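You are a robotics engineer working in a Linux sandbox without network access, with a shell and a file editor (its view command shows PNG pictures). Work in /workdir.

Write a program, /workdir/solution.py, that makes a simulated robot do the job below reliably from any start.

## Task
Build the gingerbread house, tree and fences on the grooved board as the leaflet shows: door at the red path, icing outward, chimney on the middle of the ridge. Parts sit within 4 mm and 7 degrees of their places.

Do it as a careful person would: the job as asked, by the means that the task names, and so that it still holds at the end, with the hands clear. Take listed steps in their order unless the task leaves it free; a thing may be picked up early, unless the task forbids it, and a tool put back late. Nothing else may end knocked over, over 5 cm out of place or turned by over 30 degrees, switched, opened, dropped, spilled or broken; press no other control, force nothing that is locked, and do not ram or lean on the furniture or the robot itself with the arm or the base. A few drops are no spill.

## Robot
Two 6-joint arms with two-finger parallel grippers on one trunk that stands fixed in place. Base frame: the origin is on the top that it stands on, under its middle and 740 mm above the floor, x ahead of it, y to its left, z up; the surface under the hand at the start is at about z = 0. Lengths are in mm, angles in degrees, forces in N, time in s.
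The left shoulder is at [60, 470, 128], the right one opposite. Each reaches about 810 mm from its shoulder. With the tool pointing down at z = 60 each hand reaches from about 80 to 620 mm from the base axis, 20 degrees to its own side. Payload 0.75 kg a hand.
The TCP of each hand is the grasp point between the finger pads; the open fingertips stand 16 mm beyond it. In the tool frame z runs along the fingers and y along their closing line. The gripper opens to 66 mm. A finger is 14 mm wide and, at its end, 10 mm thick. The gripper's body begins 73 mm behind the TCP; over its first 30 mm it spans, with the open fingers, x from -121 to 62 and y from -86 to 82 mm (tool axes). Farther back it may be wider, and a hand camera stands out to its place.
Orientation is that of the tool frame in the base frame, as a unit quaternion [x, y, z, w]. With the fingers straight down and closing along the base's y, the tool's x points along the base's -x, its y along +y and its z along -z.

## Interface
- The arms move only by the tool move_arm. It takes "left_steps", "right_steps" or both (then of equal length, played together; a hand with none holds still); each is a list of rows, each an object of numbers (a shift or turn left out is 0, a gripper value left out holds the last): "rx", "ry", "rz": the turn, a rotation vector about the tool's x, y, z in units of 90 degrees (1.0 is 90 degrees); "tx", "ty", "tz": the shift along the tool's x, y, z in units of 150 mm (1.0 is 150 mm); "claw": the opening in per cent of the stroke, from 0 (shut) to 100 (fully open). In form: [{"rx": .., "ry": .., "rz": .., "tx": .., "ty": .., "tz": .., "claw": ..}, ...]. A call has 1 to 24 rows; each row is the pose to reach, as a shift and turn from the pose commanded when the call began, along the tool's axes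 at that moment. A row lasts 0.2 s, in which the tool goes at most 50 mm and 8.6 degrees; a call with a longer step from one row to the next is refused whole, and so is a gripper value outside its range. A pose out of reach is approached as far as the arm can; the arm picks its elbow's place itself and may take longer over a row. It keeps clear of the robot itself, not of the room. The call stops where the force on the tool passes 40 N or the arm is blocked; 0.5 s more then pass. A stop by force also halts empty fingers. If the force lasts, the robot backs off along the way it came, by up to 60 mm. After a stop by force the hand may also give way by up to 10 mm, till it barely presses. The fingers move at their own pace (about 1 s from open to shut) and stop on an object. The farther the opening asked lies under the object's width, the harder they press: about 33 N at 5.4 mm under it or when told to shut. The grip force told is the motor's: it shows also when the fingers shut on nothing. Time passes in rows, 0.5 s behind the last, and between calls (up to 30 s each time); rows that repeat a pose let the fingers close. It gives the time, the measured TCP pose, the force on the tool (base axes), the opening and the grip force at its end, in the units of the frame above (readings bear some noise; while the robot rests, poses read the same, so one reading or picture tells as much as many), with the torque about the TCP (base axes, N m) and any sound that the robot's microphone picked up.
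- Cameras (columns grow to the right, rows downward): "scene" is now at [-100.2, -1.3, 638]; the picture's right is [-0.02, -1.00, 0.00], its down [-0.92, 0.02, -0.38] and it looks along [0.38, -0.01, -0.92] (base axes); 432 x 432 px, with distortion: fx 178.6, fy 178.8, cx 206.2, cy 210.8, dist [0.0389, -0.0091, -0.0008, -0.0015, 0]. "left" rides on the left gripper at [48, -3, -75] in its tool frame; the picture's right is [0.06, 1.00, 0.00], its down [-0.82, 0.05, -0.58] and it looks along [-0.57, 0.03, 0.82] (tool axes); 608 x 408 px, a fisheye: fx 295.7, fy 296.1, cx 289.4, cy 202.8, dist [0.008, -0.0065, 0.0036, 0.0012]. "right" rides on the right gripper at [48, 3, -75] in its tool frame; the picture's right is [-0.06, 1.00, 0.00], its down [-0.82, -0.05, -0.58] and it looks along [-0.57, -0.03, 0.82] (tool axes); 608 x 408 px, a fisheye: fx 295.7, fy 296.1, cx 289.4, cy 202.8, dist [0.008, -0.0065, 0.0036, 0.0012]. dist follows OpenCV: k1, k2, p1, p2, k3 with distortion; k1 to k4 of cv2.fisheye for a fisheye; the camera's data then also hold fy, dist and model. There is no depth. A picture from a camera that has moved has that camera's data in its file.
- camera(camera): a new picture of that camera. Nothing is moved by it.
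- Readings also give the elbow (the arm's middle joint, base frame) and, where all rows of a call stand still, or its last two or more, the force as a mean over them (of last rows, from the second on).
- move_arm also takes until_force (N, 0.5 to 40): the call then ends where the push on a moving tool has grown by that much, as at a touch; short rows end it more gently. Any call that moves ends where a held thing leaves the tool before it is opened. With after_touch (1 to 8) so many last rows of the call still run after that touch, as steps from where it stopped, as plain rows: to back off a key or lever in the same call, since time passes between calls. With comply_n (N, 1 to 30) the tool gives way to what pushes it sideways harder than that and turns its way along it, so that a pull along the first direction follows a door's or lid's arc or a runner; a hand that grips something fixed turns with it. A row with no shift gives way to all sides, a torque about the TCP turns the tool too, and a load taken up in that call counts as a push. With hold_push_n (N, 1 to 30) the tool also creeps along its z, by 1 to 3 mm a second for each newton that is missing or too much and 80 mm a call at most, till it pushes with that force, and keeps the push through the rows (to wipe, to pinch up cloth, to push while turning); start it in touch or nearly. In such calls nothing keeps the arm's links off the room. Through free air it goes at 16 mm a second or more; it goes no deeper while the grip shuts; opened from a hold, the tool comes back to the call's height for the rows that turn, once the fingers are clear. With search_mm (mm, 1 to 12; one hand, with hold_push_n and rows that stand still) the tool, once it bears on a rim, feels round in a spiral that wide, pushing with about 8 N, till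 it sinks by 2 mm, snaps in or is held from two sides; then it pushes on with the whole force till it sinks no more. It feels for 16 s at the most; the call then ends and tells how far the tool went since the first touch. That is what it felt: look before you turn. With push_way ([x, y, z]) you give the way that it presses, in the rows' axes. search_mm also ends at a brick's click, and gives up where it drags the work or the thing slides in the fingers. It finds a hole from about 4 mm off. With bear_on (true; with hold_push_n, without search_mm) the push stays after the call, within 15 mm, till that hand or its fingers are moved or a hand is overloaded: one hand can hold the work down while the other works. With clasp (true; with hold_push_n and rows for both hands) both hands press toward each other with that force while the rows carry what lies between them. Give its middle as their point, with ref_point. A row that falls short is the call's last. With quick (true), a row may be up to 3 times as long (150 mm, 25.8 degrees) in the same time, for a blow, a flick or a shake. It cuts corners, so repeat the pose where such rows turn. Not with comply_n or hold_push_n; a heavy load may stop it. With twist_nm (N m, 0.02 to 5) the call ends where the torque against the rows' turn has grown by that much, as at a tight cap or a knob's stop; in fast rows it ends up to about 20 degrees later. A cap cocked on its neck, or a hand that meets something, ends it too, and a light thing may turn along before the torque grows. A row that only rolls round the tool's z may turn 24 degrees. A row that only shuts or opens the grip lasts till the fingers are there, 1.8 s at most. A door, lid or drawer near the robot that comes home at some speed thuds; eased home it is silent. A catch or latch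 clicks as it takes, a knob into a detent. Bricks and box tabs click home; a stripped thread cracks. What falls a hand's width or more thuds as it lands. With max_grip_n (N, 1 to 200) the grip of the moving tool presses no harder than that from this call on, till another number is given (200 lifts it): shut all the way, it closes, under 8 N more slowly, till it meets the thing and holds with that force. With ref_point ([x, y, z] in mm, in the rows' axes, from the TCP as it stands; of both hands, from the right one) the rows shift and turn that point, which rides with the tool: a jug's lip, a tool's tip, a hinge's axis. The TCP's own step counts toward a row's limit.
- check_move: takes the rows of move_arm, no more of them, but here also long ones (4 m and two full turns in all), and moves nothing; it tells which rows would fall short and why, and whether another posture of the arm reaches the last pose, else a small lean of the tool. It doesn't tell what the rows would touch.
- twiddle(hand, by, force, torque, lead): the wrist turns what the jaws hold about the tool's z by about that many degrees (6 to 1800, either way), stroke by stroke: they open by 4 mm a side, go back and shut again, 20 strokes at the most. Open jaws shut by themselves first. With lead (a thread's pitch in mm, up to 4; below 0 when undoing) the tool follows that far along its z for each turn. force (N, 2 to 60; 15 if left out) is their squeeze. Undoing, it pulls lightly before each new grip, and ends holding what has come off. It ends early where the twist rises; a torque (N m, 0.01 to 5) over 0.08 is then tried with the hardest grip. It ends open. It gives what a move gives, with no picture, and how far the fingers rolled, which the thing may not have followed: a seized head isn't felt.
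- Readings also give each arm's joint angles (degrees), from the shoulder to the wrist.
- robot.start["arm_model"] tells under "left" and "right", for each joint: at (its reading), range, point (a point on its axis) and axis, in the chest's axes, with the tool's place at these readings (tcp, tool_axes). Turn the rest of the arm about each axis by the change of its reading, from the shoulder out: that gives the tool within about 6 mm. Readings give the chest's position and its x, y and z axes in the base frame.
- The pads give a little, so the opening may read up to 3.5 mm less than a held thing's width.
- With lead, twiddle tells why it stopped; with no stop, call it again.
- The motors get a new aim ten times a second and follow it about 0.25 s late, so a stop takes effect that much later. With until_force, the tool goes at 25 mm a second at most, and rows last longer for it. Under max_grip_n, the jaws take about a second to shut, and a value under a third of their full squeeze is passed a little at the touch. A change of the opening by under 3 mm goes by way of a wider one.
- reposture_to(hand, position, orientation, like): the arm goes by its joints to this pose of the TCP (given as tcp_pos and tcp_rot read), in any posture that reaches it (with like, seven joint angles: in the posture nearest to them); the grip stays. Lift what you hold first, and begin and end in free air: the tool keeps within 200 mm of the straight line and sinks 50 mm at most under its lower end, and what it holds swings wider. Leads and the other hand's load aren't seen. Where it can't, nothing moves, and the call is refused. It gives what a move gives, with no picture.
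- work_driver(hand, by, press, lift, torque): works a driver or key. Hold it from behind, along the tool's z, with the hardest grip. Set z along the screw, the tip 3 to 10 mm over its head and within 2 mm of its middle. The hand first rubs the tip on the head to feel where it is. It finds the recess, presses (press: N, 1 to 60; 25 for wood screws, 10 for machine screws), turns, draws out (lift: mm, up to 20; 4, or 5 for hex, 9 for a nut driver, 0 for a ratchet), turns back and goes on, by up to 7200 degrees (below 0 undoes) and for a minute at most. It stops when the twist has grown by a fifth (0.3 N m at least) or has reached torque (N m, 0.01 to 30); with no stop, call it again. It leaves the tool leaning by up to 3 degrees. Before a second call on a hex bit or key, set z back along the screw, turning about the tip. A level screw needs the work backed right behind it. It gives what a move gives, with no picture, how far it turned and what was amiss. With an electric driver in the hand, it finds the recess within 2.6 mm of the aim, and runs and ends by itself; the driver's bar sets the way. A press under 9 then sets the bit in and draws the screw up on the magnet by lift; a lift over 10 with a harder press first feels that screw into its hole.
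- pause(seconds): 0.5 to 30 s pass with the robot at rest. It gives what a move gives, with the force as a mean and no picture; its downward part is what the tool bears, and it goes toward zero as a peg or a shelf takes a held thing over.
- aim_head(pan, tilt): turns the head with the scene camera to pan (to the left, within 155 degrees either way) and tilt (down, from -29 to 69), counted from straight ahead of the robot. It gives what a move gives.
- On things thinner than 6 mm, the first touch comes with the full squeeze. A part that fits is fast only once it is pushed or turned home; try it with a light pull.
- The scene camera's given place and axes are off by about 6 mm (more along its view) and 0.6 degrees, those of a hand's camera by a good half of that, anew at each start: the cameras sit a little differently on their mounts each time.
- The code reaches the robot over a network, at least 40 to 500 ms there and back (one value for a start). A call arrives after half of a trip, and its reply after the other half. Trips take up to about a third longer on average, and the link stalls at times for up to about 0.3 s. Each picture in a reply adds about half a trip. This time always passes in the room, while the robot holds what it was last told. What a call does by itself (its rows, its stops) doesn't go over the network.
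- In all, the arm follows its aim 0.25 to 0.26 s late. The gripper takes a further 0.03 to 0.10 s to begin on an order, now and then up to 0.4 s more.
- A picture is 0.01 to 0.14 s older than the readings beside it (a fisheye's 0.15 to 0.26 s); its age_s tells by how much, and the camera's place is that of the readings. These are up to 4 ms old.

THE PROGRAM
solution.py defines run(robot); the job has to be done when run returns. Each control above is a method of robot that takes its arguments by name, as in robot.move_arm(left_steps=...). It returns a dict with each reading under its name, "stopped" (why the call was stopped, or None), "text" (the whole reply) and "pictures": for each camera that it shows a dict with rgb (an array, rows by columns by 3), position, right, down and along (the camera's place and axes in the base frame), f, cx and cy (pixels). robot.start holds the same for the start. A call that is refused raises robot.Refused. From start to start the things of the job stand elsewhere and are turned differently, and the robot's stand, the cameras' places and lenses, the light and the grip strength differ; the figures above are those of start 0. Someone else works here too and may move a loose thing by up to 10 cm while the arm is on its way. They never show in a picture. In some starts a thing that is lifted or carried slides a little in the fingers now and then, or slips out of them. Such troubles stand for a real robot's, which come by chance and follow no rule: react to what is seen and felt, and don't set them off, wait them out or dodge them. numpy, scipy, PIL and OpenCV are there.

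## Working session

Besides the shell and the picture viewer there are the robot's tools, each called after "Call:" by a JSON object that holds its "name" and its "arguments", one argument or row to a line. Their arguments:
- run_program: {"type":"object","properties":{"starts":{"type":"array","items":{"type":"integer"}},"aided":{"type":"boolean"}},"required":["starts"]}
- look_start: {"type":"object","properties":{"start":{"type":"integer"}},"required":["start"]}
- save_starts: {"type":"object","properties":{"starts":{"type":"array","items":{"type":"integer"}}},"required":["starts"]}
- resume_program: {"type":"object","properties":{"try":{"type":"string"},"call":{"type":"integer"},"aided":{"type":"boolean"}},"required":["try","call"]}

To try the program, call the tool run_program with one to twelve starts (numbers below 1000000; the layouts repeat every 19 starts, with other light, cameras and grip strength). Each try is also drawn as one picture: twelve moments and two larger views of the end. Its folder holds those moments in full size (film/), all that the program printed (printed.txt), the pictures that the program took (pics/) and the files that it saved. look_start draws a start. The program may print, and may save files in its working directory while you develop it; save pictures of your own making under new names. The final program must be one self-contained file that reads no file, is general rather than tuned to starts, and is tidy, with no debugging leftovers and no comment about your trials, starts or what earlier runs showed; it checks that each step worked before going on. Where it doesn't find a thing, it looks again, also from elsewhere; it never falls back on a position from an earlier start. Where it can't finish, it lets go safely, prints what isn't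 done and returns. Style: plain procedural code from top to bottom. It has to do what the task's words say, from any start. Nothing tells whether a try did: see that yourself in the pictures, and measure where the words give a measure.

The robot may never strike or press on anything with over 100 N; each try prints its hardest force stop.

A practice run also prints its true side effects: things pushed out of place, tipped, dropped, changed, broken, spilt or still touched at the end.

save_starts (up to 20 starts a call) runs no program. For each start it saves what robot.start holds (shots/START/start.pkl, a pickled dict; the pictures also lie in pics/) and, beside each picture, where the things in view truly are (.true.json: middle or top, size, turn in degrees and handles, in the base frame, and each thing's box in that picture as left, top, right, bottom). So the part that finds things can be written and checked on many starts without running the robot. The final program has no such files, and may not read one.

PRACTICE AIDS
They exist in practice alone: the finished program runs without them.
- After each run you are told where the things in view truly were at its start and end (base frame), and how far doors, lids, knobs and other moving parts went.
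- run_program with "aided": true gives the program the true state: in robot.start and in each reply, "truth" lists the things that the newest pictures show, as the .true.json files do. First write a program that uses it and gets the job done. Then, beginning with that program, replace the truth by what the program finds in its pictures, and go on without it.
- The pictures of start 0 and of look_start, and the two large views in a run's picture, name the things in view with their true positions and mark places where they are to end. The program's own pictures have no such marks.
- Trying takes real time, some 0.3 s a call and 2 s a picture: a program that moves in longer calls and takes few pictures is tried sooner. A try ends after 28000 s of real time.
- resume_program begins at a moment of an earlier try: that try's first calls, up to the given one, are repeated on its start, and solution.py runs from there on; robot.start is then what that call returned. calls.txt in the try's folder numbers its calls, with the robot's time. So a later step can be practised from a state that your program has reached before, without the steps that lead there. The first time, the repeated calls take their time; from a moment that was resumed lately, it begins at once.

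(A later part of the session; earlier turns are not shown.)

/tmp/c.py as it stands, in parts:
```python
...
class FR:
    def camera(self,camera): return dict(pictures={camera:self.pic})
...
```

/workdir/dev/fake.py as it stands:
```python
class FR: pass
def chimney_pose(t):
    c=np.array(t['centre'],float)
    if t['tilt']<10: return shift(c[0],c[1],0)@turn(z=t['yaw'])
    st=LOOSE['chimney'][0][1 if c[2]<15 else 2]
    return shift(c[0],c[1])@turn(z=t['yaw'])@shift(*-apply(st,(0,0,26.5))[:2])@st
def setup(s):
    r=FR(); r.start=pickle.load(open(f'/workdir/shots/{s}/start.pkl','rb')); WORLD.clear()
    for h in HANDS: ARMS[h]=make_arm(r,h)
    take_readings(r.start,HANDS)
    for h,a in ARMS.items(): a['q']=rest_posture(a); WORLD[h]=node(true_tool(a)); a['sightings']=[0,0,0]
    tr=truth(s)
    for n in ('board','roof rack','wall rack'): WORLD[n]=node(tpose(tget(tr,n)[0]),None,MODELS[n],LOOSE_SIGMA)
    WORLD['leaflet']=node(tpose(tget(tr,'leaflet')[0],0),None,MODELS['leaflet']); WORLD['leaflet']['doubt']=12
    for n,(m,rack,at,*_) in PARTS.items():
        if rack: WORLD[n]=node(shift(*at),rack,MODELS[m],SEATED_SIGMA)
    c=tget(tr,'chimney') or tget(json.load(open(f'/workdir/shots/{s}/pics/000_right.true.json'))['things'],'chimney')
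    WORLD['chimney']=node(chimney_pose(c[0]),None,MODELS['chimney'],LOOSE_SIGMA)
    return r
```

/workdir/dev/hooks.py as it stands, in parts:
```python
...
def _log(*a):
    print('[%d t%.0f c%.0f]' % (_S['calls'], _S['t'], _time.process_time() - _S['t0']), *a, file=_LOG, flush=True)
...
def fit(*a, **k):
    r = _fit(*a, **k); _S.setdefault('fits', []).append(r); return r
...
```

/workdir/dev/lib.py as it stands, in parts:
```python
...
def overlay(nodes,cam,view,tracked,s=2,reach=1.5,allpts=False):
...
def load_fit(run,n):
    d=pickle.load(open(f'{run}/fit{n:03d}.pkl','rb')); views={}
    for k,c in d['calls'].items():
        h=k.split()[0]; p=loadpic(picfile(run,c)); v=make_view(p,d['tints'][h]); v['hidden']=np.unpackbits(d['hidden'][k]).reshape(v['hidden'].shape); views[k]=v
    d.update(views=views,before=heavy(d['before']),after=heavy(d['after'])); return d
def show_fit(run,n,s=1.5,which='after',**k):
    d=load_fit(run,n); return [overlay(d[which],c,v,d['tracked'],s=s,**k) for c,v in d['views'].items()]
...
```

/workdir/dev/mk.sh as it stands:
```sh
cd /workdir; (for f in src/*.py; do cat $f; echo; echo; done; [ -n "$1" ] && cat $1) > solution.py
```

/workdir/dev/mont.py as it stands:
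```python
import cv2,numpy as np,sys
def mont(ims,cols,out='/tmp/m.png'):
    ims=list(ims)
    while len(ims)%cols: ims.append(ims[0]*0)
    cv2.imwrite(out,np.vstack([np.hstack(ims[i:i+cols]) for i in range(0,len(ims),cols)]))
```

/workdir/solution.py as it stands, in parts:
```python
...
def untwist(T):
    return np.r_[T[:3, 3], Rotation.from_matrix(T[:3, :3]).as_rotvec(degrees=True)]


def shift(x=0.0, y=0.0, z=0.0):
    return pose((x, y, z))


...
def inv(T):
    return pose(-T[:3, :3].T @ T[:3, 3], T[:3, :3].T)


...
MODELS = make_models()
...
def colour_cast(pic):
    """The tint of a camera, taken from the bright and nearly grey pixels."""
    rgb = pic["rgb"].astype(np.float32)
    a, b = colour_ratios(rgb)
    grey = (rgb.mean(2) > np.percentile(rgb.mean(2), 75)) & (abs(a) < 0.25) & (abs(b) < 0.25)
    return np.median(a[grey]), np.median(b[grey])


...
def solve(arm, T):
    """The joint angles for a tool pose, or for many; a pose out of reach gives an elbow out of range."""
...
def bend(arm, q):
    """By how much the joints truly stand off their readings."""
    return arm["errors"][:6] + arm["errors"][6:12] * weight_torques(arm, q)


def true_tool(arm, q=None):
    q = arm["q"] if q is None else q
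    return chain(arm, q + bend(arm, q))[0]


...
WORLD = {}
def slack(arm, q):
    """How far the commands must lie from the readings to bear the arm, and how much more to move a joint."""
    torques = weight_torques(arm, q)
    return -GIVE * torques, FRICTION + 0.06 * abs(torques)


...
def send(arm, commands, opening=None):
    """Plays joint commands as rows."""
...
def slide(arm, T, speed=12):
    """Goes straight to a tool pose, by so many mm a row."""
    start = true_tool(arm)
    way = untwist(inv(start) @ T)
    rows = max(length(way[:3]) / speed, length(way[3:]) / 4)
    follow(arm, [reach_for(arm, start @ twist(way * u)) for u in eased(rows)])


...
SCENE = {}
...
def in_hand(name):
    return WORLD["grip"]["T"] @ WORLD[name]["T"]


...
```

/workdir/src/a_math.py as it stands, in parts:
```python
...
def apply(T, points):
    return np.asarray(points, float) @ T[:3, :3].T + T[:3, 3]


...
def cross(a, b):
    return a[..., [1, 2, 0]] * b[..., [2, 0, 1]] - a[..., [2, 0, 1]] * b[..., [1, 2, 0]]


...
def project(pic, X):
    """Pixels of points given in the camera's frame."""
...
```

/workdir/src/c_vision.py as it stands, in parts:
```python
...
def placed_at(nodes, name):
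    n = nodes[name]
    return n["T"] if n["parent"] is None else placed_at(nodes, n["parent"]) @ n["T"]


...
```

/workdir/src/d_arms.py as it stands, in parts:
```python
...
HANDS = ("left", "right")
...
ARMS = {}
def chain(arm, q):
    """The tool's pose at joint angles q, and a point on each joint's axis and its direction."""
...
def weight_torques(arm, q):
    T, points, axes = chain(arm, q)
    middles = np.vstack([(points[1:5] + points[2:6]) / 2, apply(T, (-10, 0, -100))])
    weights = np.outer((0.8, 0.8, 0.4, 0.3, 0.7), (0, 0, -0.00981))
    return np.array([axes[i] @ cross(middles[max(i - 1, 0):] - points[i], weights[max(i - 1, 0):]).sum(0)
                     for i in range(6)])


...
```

```bash
cd /workdir && cat dev/exp7.py; ls runs/007_start1 runs/008_start0 runs/009_start0; cat dev/exp8.py | head -40
```

```text
import pickle
np.set_printoptions(suppress=True,linewidth=200,precision=2)
LOG=[]
def play(robot,arm,qs,tag,**kw):
    Ts=[chain(arm,q)[0] for q in qs]; h=arm['hand']
    while Ts:
        ch,Ts=Ts[:24],Ts[24:]
        rows=[dict(zip(('tx','ty','tz','rx','ry','rz'),map(float,untwist(inv(arm['cmd'])@t)/[150,150,150,90,90,90]))) for t in ch]
        r=robot.move_arm(**{h+'_steps':rows},**kw); arm['cmd']=ch[-1]
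        if r['stopped']: print('STOP',r['stopped'])
    LOG.append((tag,h,arm['qc'],qs[-1],arm['q'],read_joints(arm,r),r))
    arm['qc']=qs[-1]; arm['q']=read_joints(arm,r); return r
def go(robot,arm,q,tag,n=None):
    q0=arm['qc']; d=gap(chain(arm,q0)[0],chain(arm,q)[0])
    n=n or int(max(d[0]/22,d[1]/3.5,abs(q-q0).max()/3.5))+2
    u=np.arange(1,n+1)/n
    return play(robot,arm,[q0+(q-q0)*x for x in u*u*(3-2*u)],tag)
def run(robot):
    for h in HANDS:
        a=ARMS[h]=make_arm(robot.start,h)
    for h in HANDS:
        a=ARMS[h]
        r=robot.move_arm(**{h+'_steps':[{}]}); print('hold',r['t'],read_joints(a,r)-a['q'])
        T=shift(300,a['side']*270,260)@DOWN
        r=robot.reposture_to(hand=h,position=list(map(float,T[:3,3])),orientation=[0,1,0,0])
        print(r['text']); a['cmd']=T; a['qc']=solve(a,T); a['q']=read_joints(a,r); print('stretch',a['qc']-a['q'])
    for h in HANDS:
        a=ARMS[h]; s=a['side']
        for k,T in enumerate((shift(300,s*270,240)@DOWN,shift(280,s*10,130)@turn(z=60*s)@turn(y=15)@DOWN)):
            q=solve(a,T); go(robot,a,q,'far')
            for d in (.4,.8,1.2,1.6,2,1.7,1.4,1.1,.8,.4,0,-.4,-.1,.2,.5,.8,1.2):
                play(robot,a,[(a['qc']+q+d*np.array([1,-1,1,1,1,1]))/2,q+d*np.array([1,-1,1,1,1,1])],'loop%d'%k)
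            for n,d in ((1,-2),(1,1),(3,-2),(3,1),(6,-2),(6,1)):
                go(robot,a,q+d*np.array([1,-1,1,1,1,1]),'speed%d'%n,n)
        go(robot,a,solve(a,shift(280,s*100,260)@DOWN),'far')
        go(robot,a,solve(a,shift(300,s*270,260)@DOWN),'far')
    pickle.dump(LOG,open('log.pkl','wb'))
runs/007_start1:
calls.txt
film
film.png
log.pkl
pics
printed.txt
solution.py

runs/008_start0:
calls.txt
film
film.png
pics
printed.txt
solution.py

runs/009_start0:
calls.txt
film
film.png
log.pkl
pics
printed.txt
solution.py
def run(robot):
    import pickle,time
    for h in HANDS: ARMS[h]=make_arm(robot,h)
    take_readings(robot.start)
    L,R=ARMS['left'],ARMS['right']
    for a in (L,R): take_control(a,robot.start)
    log=[]
    for a in (R,L): glide(a,rest_posture(a))
    pics=[robot.camera(camera='scene')['pictures']['scene']]
    P=shift(300,0,280)@turn(z=90)
    rng=np.random.default_rng(0)
    for flip in (0,1):
        TL=P@turn(y=45)@DOWN@FLIPS[flip]
        if leeway(solve(L,TL))<0: 
            print('skip',solve(L,TL)); TL=P@turn(z=20)@turn(y=45)@DOWN@FLIPS[flip]; 
        q=solve(L,TL); print(flip,q.round())
        if leeway(q)<0: continue
        glide(L,q,10); set_opening(L,10)
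        TL=chain(L,L['q'])[0]
        glide(R,solve(R,shift(300,-220,300)@DOWN),26)
        for k in range(45):
            for _ in range(3000):
                TR=P@shift(-rng.uniform(0,130),0,rng.uniform(-30,20))@turn(y=rng.uniform(-60,15))@DOWN@FLIPS[rng.integers(2)]
                d=hand_distance(apply(inv(TL)@TR,hand_points(26)),10).min()
                if leeway(solve(R,TR))>3 and abs(d-k*1.0)<1.5: break
            row=dict(zip(ROW_KEYS,(untwist(inv(chain(R,R['command'])[0])@TR)/ROW_UNITS).tolist()))
            try: r=robot.check_move(right_steps=[row]); t=r['text']
            except robot.Refused as e: t='REF '+str(e)
            log.append((flip,d,TL,TR,t))
        glide(R,rest_posture(R)); glide(L,rest_posture(L))
    pickle.dump(log,open('log.pkl','wb'))
```

```bash
cd /workdir && cat > /tmp/t.py <<'E'
exec(open('/workdir/dev/lib.py').read())
exec(open('/workdir/dev/fake.py').read())
for s in (1,2,3):
  setup(s); L=pickle.load(open(f'runs/007_start{s}/log.pkl','rb'))
  for hh in HANDS:
    X=[];Y=[]
    for tag,h,qc0,qc,q0,q,r in L:
        if h!=hh: continue
        a=ARMS[h]; T,p,ax=chain(a,q); F=np.array(r[h+'_ft_force']); M=np.array(r[h+'_torque'])
        tau=(cross(ax,T[:3,3]-p)/1000)@F+ax@M
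        X.append(np.c_[qc-q,weight_torques(a,q),np.ones(6)]); Y.append(tau)
    X=np.array(X);Y=np.array(Y); out=[]
    for j in range(6):
        c=np.linalg.lstsq(X[:,j],Y[:,j],rcond=None)[0]; out.append('%.2f(%.2f)'%(-c[0],np.corrcoef(X[:,j]@c,Y[:,j])[0,1]))
    print(s,hh,'Nm/deg',out, 'tau sd',Y.std(0))
E
python3 /tmp/t.py
```

```text
1 left Nm/deg ['0.57(0.29)', '-0.16(0.20)', '3.48(0.82)', '0.17(0.39)', '2.68(0.83)', '0.07(0.51)'] tau sd [0.28 0.44 1.66 0.11 1.22 0.03]
1 right Nm/deg ['0.42(0.18)', '-0.18(0.42)', '3.65(0.82)', '0.09(0.30)', '2.54(0.87)', '0.08(0.48)'] tau sd [0.37 0.33 1.56 0.09 1.19 0.03]
2 left Nm/deg ['0.09(0.06)', '-0.10(0.27)', '2.44(0.67)', '0.19(0.33)', '2.13(0.79)', '0.04(0.44)'] tau sd [0.27 0.39 1.53 0.12 1.13 0.03]
2 right Nm/deg ['0.71(0.40)', '-0.04(0.23)', '2.84(0.80)', '0.14(0.31)', '1.93(0.79)', '0.01(0.26)'] tau sd [0.33 0.39 1.53 0.11 1.17 0.03]
3 left Nm/deg ['0.63(0.38)', '-0.27(0.48)', '2.87(0.75)', '0.25(0.42)', '2.08(0.78)', '0.02(0.31)'] tau sd [0.29 0.32 1.57 0.12 1.13 0.03]
3 right Nm/deg ['0.50(0.27)', '-0.36(0.49)', '3.65(0.89)', '0.09(0.35)', '3.41(0.82)', '0.03(0.48)'] tau sd [0.32 0.44 1.86 0.12 1.33 0.03]
```

```bash
cd /workdir && cat > dev/resume.py <<'E'
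# usage: python3 dev/resume.py runs/013_start22 58 [extra.py]  -> solution.py that goes on from that state
import sys,os,base64,zlib
os.system('sh /workdir/dev/mk.sh dev/hooks.py')
run,call=sys.argv[1],sys.argv[2]
f=f'{run}/state{int(call):04d}.pkl' if call!='end' else f'{run}/state_end.pkl'
blob=base64.b64encode(zlib.compress(open(f,'rb').read())).decode()
s=open('/workdir/solution.py').read()+f'''
import base64 as _b64, zlib as _zlib
_D = _pickle.loads(_zlib.decompress(_b64.b64decode("{blob}")))
_S['calls'] = _D['calls']
def set_up(robot):
    WORLD.update({{k: {{**n, 'shape': MODELS.get(n['shape'])}} for k, n in _D['world'].items()}})
    SCENE.update(robot=robot, tint=colour_cast(robot.camera(camera='scene')['pictures']['scene']))
    for h in HANDS: ARMS[h] = dict(_D['arms'][h], robot=robot, lens=robot.camera(camera=h)['pictures'][h])
_survey2, _carry2 = survey, carry_on
def survey(names): return _survey2(names) if _S.get('going') else []
def calibrate(): pass
def carry_on(*a):
    _S['going'] = 1
    return _carry2(*a)
'''
if len(sys.argv)>3: s+=open(sys.argv[3]).read()
open('/workdir/solution.py','w').write(s)
E
cat > /tmp/x.py <<'E'
_rm = {}
def _sendlog(arm, tag, T):
    r = _S['last']; C = chain(arm, arm['command'] - slack(arm, arm['q'])[0] + bend(arm, arm['q']))[0]
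    P = T @ in_hand('door gable'); 
    _log('   ', tag, 'cmd', untwist(inv(P) @ C @ in_hand('door gable')), 'is', untwist(inv(P) @ true_tool(arm) @ in_hand('door gable')), 'F', P[:3, :3].T @ r[arm['hand'] + '_ft_force'], 'dq', (arm['command'] - slack(arm, arm['q'])[0] - arm['q']).round(1))
_tr = take_readings
def take_readings(reply, hands):
    _S['last'] = reply; _tr(reply, hands)
def lower(arm, T, height, depth):
    _S['k'] = _S.get('k', 0) + 1
    P = T @ in_hand('door gable')
    off = {1: (2.0, 0), 2: (0, 1.5), 3: (-2.0, 0)}.get(_S['k'])
    if off is None: raise RuntimeError('done')
    T = shift(*P[:3, :3] @ (*off, 0)) @ T
    for level in (12, 7):
        slide(arm, shift(z=level) @ T, 4); _sendlog(arm, 'down %d' % level, T)
    for A in (3, 6, 10):
        base = chain(arm, arm['command'])[0]
        for d in ((A, 0), (-A, 0), (0, 0), (0, A), (0, -A), (0, 0)):
            q = solve(arm, shift(*P[:3, :3] @ (*d, 0)) @ base)
            send(arm, [(q + arm['command']) / 2, q]); _sendlog(arm, str(d), T)
        if true_tool(arm)[2, 3] - T[2, 3] < 8.5: break
    slide(arm, shift(z=5) @ T, 4); _sendlog(arm, 'end', T)
E
python3 dev/resume.py runs/013_start22 58 /tmp/x.py
```

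```text
(no output)
```

Call:
{"name": "resume_program", "arguments": {
  "try": "013_start22",
  "call": 58,
  "aided": true
}}

```text
start 22: the program ran to its end; ended at 384 s after 137 calls; force stops 0; side effects: house back is still touched; picture: runs/014_start22/film.png
truly, at the start (base frame, mm): grooved white board middle [295.0, -67.0, 10.0], turned -96.0 degrees; gingerbread gable with the door middle [343.0, 262.0, 76.0], turned -78.0 degrees; gingerbread gable with the window middle [398.0, 274.0, 76.0], turned -78.0 degrees; gingerbread side wall middle [233.0, 238.0, 34.0], turned -78.0 degrees; gingerbread roof panel middle [337.0, -312.0, 53.0], turned -90.0 degrees; gingerbread fence middle [236.0, -290.0, 31.0], turned -90.0 degrees; gingerbread side wall middle [288.0, 250.0, 34.0], turned -78.0 degrees; gingerbread roof panel middle [399.0, -312.0, 53.0], turned -90.0 degrees; gingerbread fence middle [236.0, -390.0, 31.0], turned -90.0 degrees; lower half of the tree middle [286.0, -290.0, 41.0], turned -90.0 degrees; upper half of the tree middle [286.0, -390.0, 53.0], turned -90.0 degrees; gingerbread chimney middle [366.0, -477.0, 27.0], turned -90.0 degrees; wall rack middle [315.0, 256.0, 9.0], turned -78.0 degrees; roof rack middle [320.0, -340.0, 9.0], turned -90.0 degrees; green staff t-shirt middle [557.0, 93.0, 44.0]; gingerbread house leaflet middle [582.0, -337.0, 133.0], turned -92.0 degrees
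truly, at the end (base frame, mm): grooved white board middle [295.0, -67.0, 10.0], turned -96.0 degrees; gingerbread gable with the door middle [280.0, -25.0, 76.0], turned -96.0 degrees; gingerbread gable with the window middle [370.0, -36.0, 92.0], turned 84.0 degrees; gingerbread side wall middle [232.0, 238.0, 34.0], turned -78.0 degrees; gingerbread roof panel middle [337.0, -312.0, 53.0], turned -90.0 degrees; gingerbread fence middle [236.0, -290.0, 31.0], turned -90.0 degrees; gingerbread side wall middle [286.0, 250.0, 34.0], turned -78.0 degrees; gingerbread roof panel middle [399.0, -312.0, 53.0], turned -90.0 degrees; gingerbread fence middle [236.0, -390.0, 31.0], turned -90.0 degrees; lower half of the tree middle [286.0, -290.0, 41.0], turned -90.0 degrees; green staff t-shirt middle [557.0, 93.0, 44.0]; roof rack middle [320.0, -340.0, 9.0], turned -90.0 degrees; wall rack middle [314.0, 256.0, 9.0], turned -78.0 degrees; gingerbread house leaflet middle [582.0, -337.0, 133.0], turned -92.0 degrees
CRASH RuntimeError('done')
```

```bash
cd /workdir; grep -e cmd -e mispl runs/014_start22/log.txt | sed -e 's/^[^]]*\] *//' -e 's/  */ /g' | cut -c1-170
```

```text
down 12 cmd [-0.3 -0. 4.4 -0.2 0.6 -0.1] is [ 0.7 2.6 13.6 0.4 -0.2 0.3] F [-2.4 -1.2 3.9] dq [ 0.1 0.9 0.1 0.1 -0. -0.2]
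down 7 cmd [-1.3 -1.9 -2.3 -0.6 0.6 -0.1] is [ 2. 3. 13.3 0.5 -0.6 0.4] F [ 1.3 1.5 11.2] dq [ 0.1 1. 1. 0.3 -0.4 -0.5]
(3, 0) cmd [ 1.7 -2. -2.4 -0.6 0.6 -0.1] is [ 2.3 3.6 13.4 0.5 -0.5 0.1] F [-10.9 -5.2 6.6] dq [ 0.3 1.5 0.3 0.3 -0.2 0. ]
(-3, 0) cmd [-4.3 -1.8 -2.2 -0.6 0.6 -0. ] is [ 3. 3.3 13.2 0.9 -1.1 -0. ] F [ 7.3 4.3 12.1] dq [-0.2 1.1 0.8 0.3 0.4 -0.2]
(0, 0) cmd [-1.3 -1.9 -2.3 -0.6 0.6 -0.1] is [ 3.2 3.4 13.3 0.8 -1.1 0. ] F [-7.2 -4.1 4.6] dq [ 0.1 1.6 -0. 0.2 0.6 0. ]
(0, 3) cmd [-1.2 1.2 -2.3 -0.6 0.6 -0.1] is [ 3.2 3.8 13.3 0.6 -1. -0.1] F [-8.1 -5. 6. ] dq [-0.1 1.7 -0.2 0.1 0.5 -0. ]
(0, -3) cmd [-1.3 -5. -2.3 -0.6 0.6 -0.1] is [ 3. 3.6 13.3 0.8 -1.1 -0.1] F [ 6.9 4.4 12.6] dq [0.4 1.2 0.7 0.2 0.3 0.4]
(0, 0) cmd [-1.3 -1.9 -2.3 -0.6 0.6 -0.1] is [ 3.2 3.6 13.4 0.8 -1.1 -0.1] F [-6.5 -3.8 5.8] dq [0.1 1.5 0.1 0.2 0.5 0.1]
(6, 0) cmd [ 4.7 -2.1 -2.5 -0.6 0.6 -0.2] is [ 3.4 4.4 13.8 0.5 -0.6 -0.1] F [-12.3 -5.3 7.9] dq [ 0.5 1.9 -0.4 0.2 0.1 0.5]
(-6, 0) cmd [-7.2 -1.7 -2.1 -0.6 0.6 -0. ] is [ 3.4 1.8 13.3 1.1 -1.3 -1. ] F [10.1 4.8 10.5] dq [-0.5 1. 1. 0.2 0.5 0.5]
(0, 0) cmd [-1.3 -1.9 -2.3 -0.6 0.6 -0.1] is [ 3.3 1.4 13.1 0.9 -1. -0.7] F [-4.8 -3.9 4.2] dq [-0.1 1.8 -0.4 0.2 0.7 0.5]
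(0, 6) cmd [-1.2 4.3 -2.4 -0.6 0.6 -0.1] is [ 3.1 2. 13.2 0.4 -0.8 -0.6] F [-7.8 -6. 5.7] dq [-0.5 2. -0.7 0.1 0.5 -0. ]
(0, -6) cmd [-1.4 -8.1 -2.2 -0.6 0.7 -0. ] is [ 2.8 1.7 13. 0.8 -1. -0.4] F [ 6. 4.8 10.1] dq [0.5 0.9 1.2 0.2 0. 0.9]
(0, 0) cmd [-1.3 -1.9 -2.3 -0.6 0.6 -0.1] is [ 3.2 1.6 13.1 0.7 -0.9 -0.3] F [-7.1 -3.8 3.6] dq [-0.1 1.5 0.1 0.2 0.3 0.1]
(10, 0) cmd [ 8.6 -2.2 -2.6 -0.6 0.7 -0.2] is [ 4.9 3.4 14.5 0.3 -0.3 -0.4] F [-14.2 -6.9 9.8] dq [ 0.6 2. -0.5 0.2 -0.4 0.8]
(-10, 0) cmd [-11.2 -1.6 -2. -0.5 0.6 0. ] is [ 2.9 -0.3 13.5 1.1 -1.7 -1.3] F [11.3 5.5 10.2] dq [-0.7 0.8 1.3 -0. 0.7 0.7]
(0, 0) cmd [-1.3 -1.9 -2.3 -0.6 0.6 -0.1] is [ 2.8 1. 12.7 0.5 -0.8 -0.2] F [-7.5 -4. 4.5] dq [-0. 1.4 0.3 0.1 0.1 0. ]
(0, 10) cmd [-1.2 8.4 -2.5 -0.5 0.6 -0.2] is [ 3.3 2.4 13.3 0.2 -0.5 -0.7] F [-9.9 -7.2 7.6] dq [-0.8 2. -0.6 0. 0. -0.3]
(0, -10) cmd [ -1.4 -12.2 -2.1 -0.7 0.7 -0. ] is [ 2.8 0.1 12.5 1.1 -1.1 -0.2] F [ 9.8 8.2 10.9] dq [0.6 1. 0.8 0.4 0.6 0.8]
(0, 0) cmd [-1.3 -1.9 -2.3 -0.6 0.6 -0.1] is [ 3.1 0.2 12.5 0.6 -0.9 -0.5] F [-8.3 -4.2 4.5] dq [-0.2 1.6 -0.2 0.2 0.5 0.2]
end cmd [-1.5 0. -1. -0.4 0.6 0.2] is [ 1.9 0.1 11.7 0.3 -0.5 -0.1] F [-7.3 -4.5 2.8] dq [-0.2 1.2 0.2 -0.1 -0.1 0.1]
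misplacement door gable 12.3 mm 0.8 deg [ 1.4 0.8 12.1 0.4 0.6 -0.4]
down 12 cmd [-0.1 -0.1 4.6 -0.4 0.4 0. ] is [ 0.8 -1.4 12. 0.1 -0. 0.1] F [-7.4 -5.2 -1.7] dq [-0.3 0.9 -0.2 0.3 -0.1 -0.4]
down 7 cmd [-1.7 -1.2 -2.2 -0.6 0.6 0. ] is [ 1. -1. 10.8 0.1 -0.4 0.1] F [-0.4 0.8 11.2] dq [-0.2 1.3 0. 0. -0.1 -0.3]
(3, 0) cmd [ 1.3 -1.3 -2.3 -0.6 0.6 -0. ] is [ 1. -1. 11. 0. -0.3 0.1] F [-12.2 -7.1 4.5] dq [ 0. 1.8 -0.7 0. 0. -0.1]
(-3, 0) cmd [-4.7 -1.1 -2.1 -0.6 0.6 0. ] is [ 0.7 -1. 10.5 0.1 -0.7 0.2] F [ 3.2 2.7 10.4] dq [-0.3 1.1 0.4 -0. 0.1 -0.4]
(0, 0) cmd [-1.7 -1.2 -2.2 -0.6 0.6 0. ] is [ 0.7 -1. 10.6 0.1 -0.6 0.2] F [-8.5 -6. 4.3] dq [-0.1 1.7 -0.6 -0.1 0.4 -0.2]
(0, 3) cmd [-1.7 1.9 -2.3 -0.6 0.6 -0. ] is [ 1.2 -0.9 10.9 -0. -0.4 0.2] F [-9.2 -6.3 4.3] dq [-0.4 1.6 -0.5 -0. 0.1 -0.6]
(0, -3) cmd [-1.8 -4.3 -2.2 -0.6 0.6 0. ] is [ 0.8 -0.9 10.7 -0. -0.4 0.1] F [ 0.9 1.1 10.5] dq [ 0.2 0.8 0.9 -0.1 -0.6 0.1]
(0, 0) cmd [-1.7 -1.2 -2.2 -0.6 0.6 0. ] is [ 0.8 -0.9 10.6 -0. -0.4 0.1] F [0.1 0.8 8.7] dq [-0.1 1.3 0.1 -0.1 -0.1 -0.2]
(6, 0) cmd [ 4.2 -1.4 -2.4 -0.6 0.6 -0.1] is [ 1.3 -0.5 11.5 -0.2 0. 0.1] F [-15.7 -7.7 6.7] dq [ 0.3 1.7 -0.5 -0. -0.5 0. ]
(-6, 0) cmd [-7.7 -1. -2.1 -0.6 0.6 0.1] is [-1.3 -1.1 9.1 0.1 -0.7 0.2] F [4.4 2.9 9. ] dq [-0.3 0.8 0.5 -0.1 0.1 -0.4]
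(0, 0) cmd [-1.7 -1.2 -2.2 -0.6 0.6 0. ] is [-2. -1.2 8.6 -0.2 -0.3 0.2] F [-10. -5.4 3.2] dq [ 0.1 1.6 -0.9 -0.2 0.2 -0. ]
(0, 6) cmd [-1.6 5. -2.3 -0.6 0.6 -0. ] is [-1.8 -0.3 9.4 -0.4 0.1 0.1] F [-14.4 -9.6 6.4] dq [-0.4 1.7 -0.9 -0.1 -0.3 -0.5]
(0, -6) cmd [-1.8 -7.4 -2.1 -0.6 0.6 0. ] is [-2.2 -1.3 8.3 -0. -0.4 0.3] F [2.6 3.4 9.7] dq [ 0.6 1.1 -0. -0.1 0.1 0.4]
(0, 0) cmd [-1.7 -1.2 -2.2 -0.6 0.6 0. ] is [-2.1 -1.1 8.9 -0.1 -0.1 0.2] F [-10.3 -6.8 3. ] dq [ 0. 1.5 -0.5 0. -0. -0.2]
(10, 0) cmd [ 8.2 -1.5 -2.5 -0.6 0.6 -0.1] is [ 3.7 -0.1 12.1 -0.3 0. 0.1] F [-15.8 -8.1 7.4] dq [ 0.4 2.1 -0.9 -0.1 -0.4 0.2]
(-10, 0) cmd [-11.7 -0.8 -1.9 -0.5 0.6 0.1] is [ 1.1 -2.4 8.6 0.4 -1.2 -0.4] F [13.2 5.6 7.9] dq [-0.8 0.5 0.9 -0.2 0.7 -0.2]
(0, 0) cmd [-1.7 -1.2 -2.2 -0.6 0.6 0. ] is [ 0.3 -2.2 7.9 -0. -0.4 -0.1] F [-5.8 -4.2 0.3] dq [-0.2 1.5 -0.7 -0.1 0.4 -0. ]
(0, 10) cmd [-1.6 9.1 -2.4 -0.5 0.6 -0.1] is [ 1.9 -1.4 2.7 -0.6 0.3 -0.2] F [-8.8 -8.2 -1.5] dq [-1. 1.2 -1.1 -0.1 0.3 -0.9]
(0, -10) cmd [ -1.8 -11.5 -2.1 -0.7 0.7 0.1] is [-0.6 -3.2 -1. 0.1 -0.1 0.1] F [10.4 6.9 3.1] dq [0.6 0. 0. 0.1 0.9 0.6]
(0, 0) cmd [-1.7 -1.2 -2.2 -0.6 0.6 0. ] is [-0.8 -2.5 2.6 -0.1 0.2 0.1] F [-7.7 -5.3 -1.8] dq [-0.3 1. -0.8 0.2 0.5 -0.3]
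end cmd [-1.4 0.1 -0.9 -0.4 0.6 -0. ] is [-0.9 -1.7 3.3 -0.1 0.3 -0. ] F [-8.4 -5. -2.2] dq [-0.2 0.8 -0.6 0.1 0.3 -0.2]
misplacement door gable 3.9 mm 0.6 deg [-2. -0.4 3.6 -0.2 0.6 0.1]
down 12 cmd [ 0.4 1.5 17.8 0.4 -0.6 0. ] is [ 0.3 -0.5 10.3 0.1 -0. -0.1] F [ 9.3 5.6 -0.6] dq [-0.2 -0.7 -0.2 0.1 0.3 -0.1]
down 7 cmd [-1.7 -1.2 -2.2 -0.6 0.6 0.1] is [ 0.7 -0.2 8.8 -0. -0.3 0. ] F [-7.6 -5. 4.7] dq [-0. 1.1 0.1 -0. -0. 0. ]
(3, 0) cmd [ 1.2 -1.3 -2.2 -0.6 0.6 0.1] is [ 0.8 -0.2 9. -0.3 -0.2 0. ] F [-10.8 -6.5 5.3] dq [ 0.2 1.3 -0.3 -0.2 -0.2 0.2]
(-3, 0) cmd [-4.7 -1.1 -2.1 -0.6 0.6 0.2] is [ 0.2 -0.1 8.3 -0.2 -0.5 0.1] F [4.3 2.2 9.4] dq [-0. 0.6 0.8 -0.3 -0.3 0. ]
(0, 0) cmd [-1.7 -1.2 -2.2 -0.6 0.6 0.1] is [ 0.3 -0.2 8.5 -0.2 -0.5 0.1] F [-8.2 -4.5 2.3] dq [ 0.1 1.2 -0.1 -0.3 0.1 0.2]
(0, 3) cmd [-1.7 1.9 -2.3 -0.6 0.6 0.1] is [-0.8 -0.1 2.9 -0.6 0.2 0. ] F [-6.2 -4.1 -0.7] dq [-0.1 0.6 -0.1 -0.2 -0.2 -0. ]
(0, -3) cmd [-1.8 -4.3 -2.2 -0.6 0.6 0.1] is [ 0.2 -0.9 2.1 -0.5 0.2 0. ] F [3. 3.2 1.3] dq [ 0.3 -0.2 1.1 -0.2 -0.5 0.3]
(0, 0) cmd [-1.7 -1.2 -2.2 -0.6 0.6 0.1] is [ 0.3 -1. 2. -0.5 0.2 0. ] F [2.9 1.5 1.6] dq [-0. 0.2 0.4 -0.1 -0.2 0. ]
end cmd [ 0.4 1.5 10.8 0.5 -0.5 0. ] is [-0.2 -0.3 1.3 -0.2 0.1 0.1] F [ 9.3 5.9 -0.5] dq [ 0. -1.1 0.1 -0.3 0. 0. ]
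misplacement door gable 1.9 mm 0.3 deg [-1.1 -0.1 1.4 0. -0.2 0.1]
misplacement door gable 0.7 mm 0.1 deg [-0.5 -0.5 -0.4 -0. 0.1 0. ]
```

```bash
cd /workdir && cat > dev/see.py <<'E'
# see.py cols scale run:fit[:index[:before]] ...
exec(open('/workdir/dev/lib.py').read())
ims=[]
for a in sys.argv[3:]:
    a=a.split(':'); r=glob.glob('/workdir/runs/'+a[0].replace('_','_start'))[0]
    l=show_fit(r,int(a[1]),s=float(sys.argv[2]),allpts=True,which='before' if len(a)>3 else 'after')
    l=[l[int(a[2])]] if len(a)>2 and a[2] else l
    for i in l: cv2.putText(i,':'.join(a),(5,20),0,.6,(0,255,255),2)
    ims+=l
mont(ims,int(sys.argv[1]))
E
python3 dev/see.py 3 1 013_13:65 013_20:33 013_20:38 013_20:41 013_2:79 013_2:80
```

```text
(no output)
```

View /tmp/m.png

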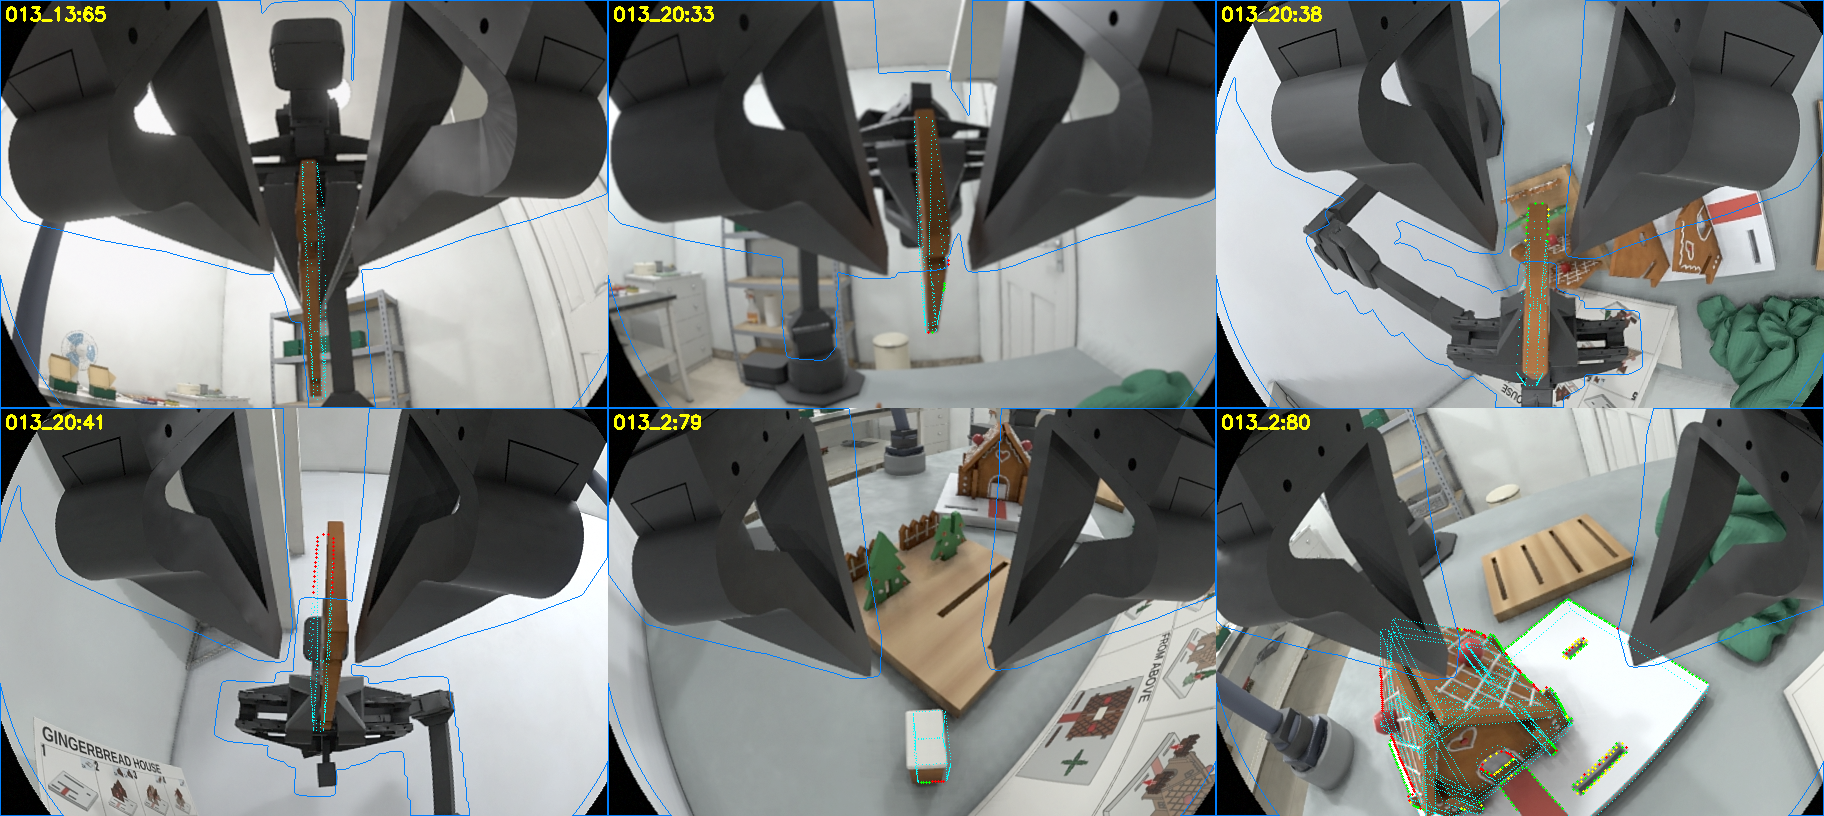

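```bash
cd /workdir && grep -n 'fit#7[4-9]' runs/013_start2/log.txt | cut -c1-170; cat > /tmp/t.py <<'E'
exec(open('/workdir/dev/lib.py').read())
r='runs/013_start2'
def crop(n,i,name,w=110,s=4,**k):
    d=load_fit(r,n); c,v=list(d['views'].items())[i]; N=d['after']
    u=project(v['pic'],apply(inv(placed_at(N,c))@placed_at(N,name),N[name]['shape']['box'].mean(0)))
    im=overlay(N,c,v,d['tracked'],s=s,**k); H,W=im.shape[:2]; x,y=int(W-u[0]*s),int(H-u[1]*s)
    im=cv2.copyMakeBorder(im,w*s,w*s,w*s,w*s,0); return cv2.resize(im[y:y+2*w*s,x:x+2*w*s],(600,600),interpolation=cv2.INTER_AREA)
mont([crop(80,0,'first roof'),crop(76,0,'second roof'),crop(76,1,'second roof',150),crop(77,0,'chimney',50,6,allpts=True),crop(78,0,'chimney',50,6,allpts=True),crop(79,0,'chimney',50,6,allpts=True)],3)
print([t for t in load_fit(r,78)['truth'] if 'chim' in t['name']])
E
python3 /tmp/t.py
```

```text
208:[331 t706 c189]   fit#74 OK x1 r+l sero 158/176 bo 120/129 doga 11/17 wiga 12/17 fiwa 0/0 sewa 80/88 firo 0/0 | left[ 0.2 -0.1 -0.4  0.1  0.1  0.1] board spot[ 0.   0
211:[338 t714 c190]   fit#75 OK x1 r+l sero 137/146 bo 117/130 doga 11/14 wiga 16/16 fiwa 0/0 sewa 58/66 firo 6/7 | left[0.4 0.2 0.7 0.  0.1 0. ] board spot[-0.6 -0.6 -0.
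214:[344 t720 c190]   fit#76 OK x1 r+l sero 127/132 bo 122/134 doga 14/14 wiga 19/20 fiwa 0/0 sewa 53/63 firo 21/24 | left[ 0.5  0.2 -0.1  0.1 -0.  -0.1] board spot[-0.1 
218:[349 t726 c191]   fit#77 OK x1 l+r sero 138/146 bo 133/145 doga 14/14 wiga 14/14 fiwa 0/0 sewa 54/60 firo 31/32 | second roof[-0.   1.3 -0.2  0.6  0.1  0. ] right[ 1.
223:[354 t742 c195]   fit#78 OK x1 r ch 65/77 | chimney spot[ 5.7 -0.4 -0.9  0.1 -0.3 -5.8]
226:[358 t755 c198]   fit#79 FAIL x5 r ch 3/9 | chimney spot[ 0.5 -0.4 -0.   0.   0.   0. ]Traceback (most recent call last):
  File "/tmp/t.py", line 8, in <module>
    mont([crop(80,0,'first roof'),crop(76,0,'second roof'),crop(76,1,'second roof',150),crop(77,0,'chimney',50,6,allpts=True),crop(78,0,'chimney',50,6,allpts=True),crop(79,0,'chimney',50,6,allpts=True)],3)
                                                                                        ~~~~^^^^^^^^^^^^^^^^^^^^^^^^^^^^^^^^^
  File "/tmp/t.py", line 7, in crop
    im=cv2.copyMakeBorder(im,w*s,w*s,w*s,w*s,0); return cv2.resize(im[y:y+2*w*s,x:x+2*w*s],(600,600),interpolation=cv2.INTER_AREA)
                                                        ~~~~~~~~~~^^^^^^^^^^^^^^^^^^^^^^^^^^^^^^^^^^^^^^^^^^^^^^^^^^^^^^^^^^^^^^^^
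cv2.error: OpenCV(4.12.0) /io/opencv/modules/imgproc/src/resize.cpp:4208: error: (-215:Assertion failed) !ssize.empty() in function 'resize'
```

View /tmp/m.png

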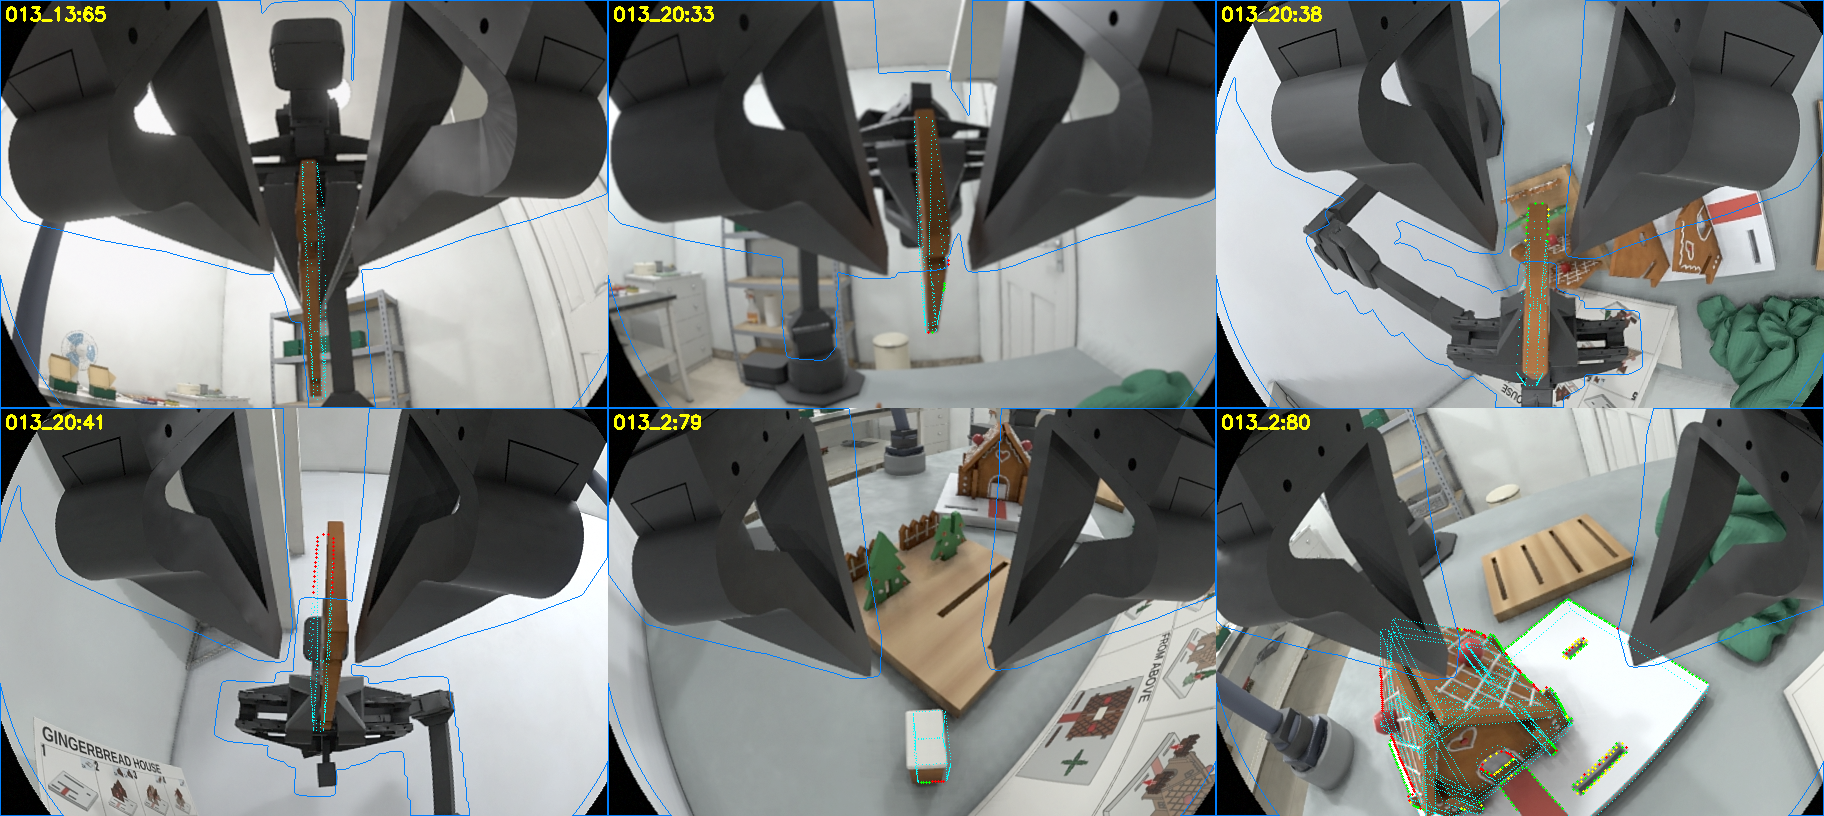

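```bash
cd /workdir && cat >> dev/lib.py <<'E'
def crop(r,n,i,name,w=110,s=4,size=500,which='after',N=None,**k):
    d=load_fit(r,n); c,v=list(d['views'].items())[i]; N=N or d[which]
    u=project(v['pic'],apply(inv(placed_at(N,c))@placed_at(N,name),N[name]['shape']['box'].mean(0)))
    im=overlay(N,c,v,d['tracked'],s=s,**k); H,W=im.shape[:2]; x,y=int(np.clip(W-u[0]*s,0,W)),int(np.clip(H-u[1]*s,0,H))
    im=cv2.copyMakeBorder(im,w*s,w*s,w*s,w*s,0); return cv2.resize(im[y:y+2*w*s,x:x+2*w*s],(size,size),interpolation=cv2.INTER_AREA)
E
cat > /tmp/t.py <<'E'
exec(open('/workdir/dev/lib.py').read())
r='runs/013_start2'
mont([crop(r,80,0,'first roof'),crop(r,77,0,'second roof',130),crop(r,77,1,'second roof',190),crop(r,78,0,'chimney',50,6),crop(r,78,0,'chimney',50,6,allpts=True),crop(r,79,0,'chimney',50,6,allpts=True)],3)
print([t for t in load_fit(r,78)['truth'] if 'chim' in t['name']])
E
rm /tmp/m.png; python3 /tmp/t.py
```

```text
[{'name': 'gingerbread chimney', 'centre': [480.0, -434.0, 27.0], 'size': [39.0, 24.0, 53.0], 'yaw': 137.0, 'tilt': 0, 'foot_top_z': [0.0, 53.0]}]
```

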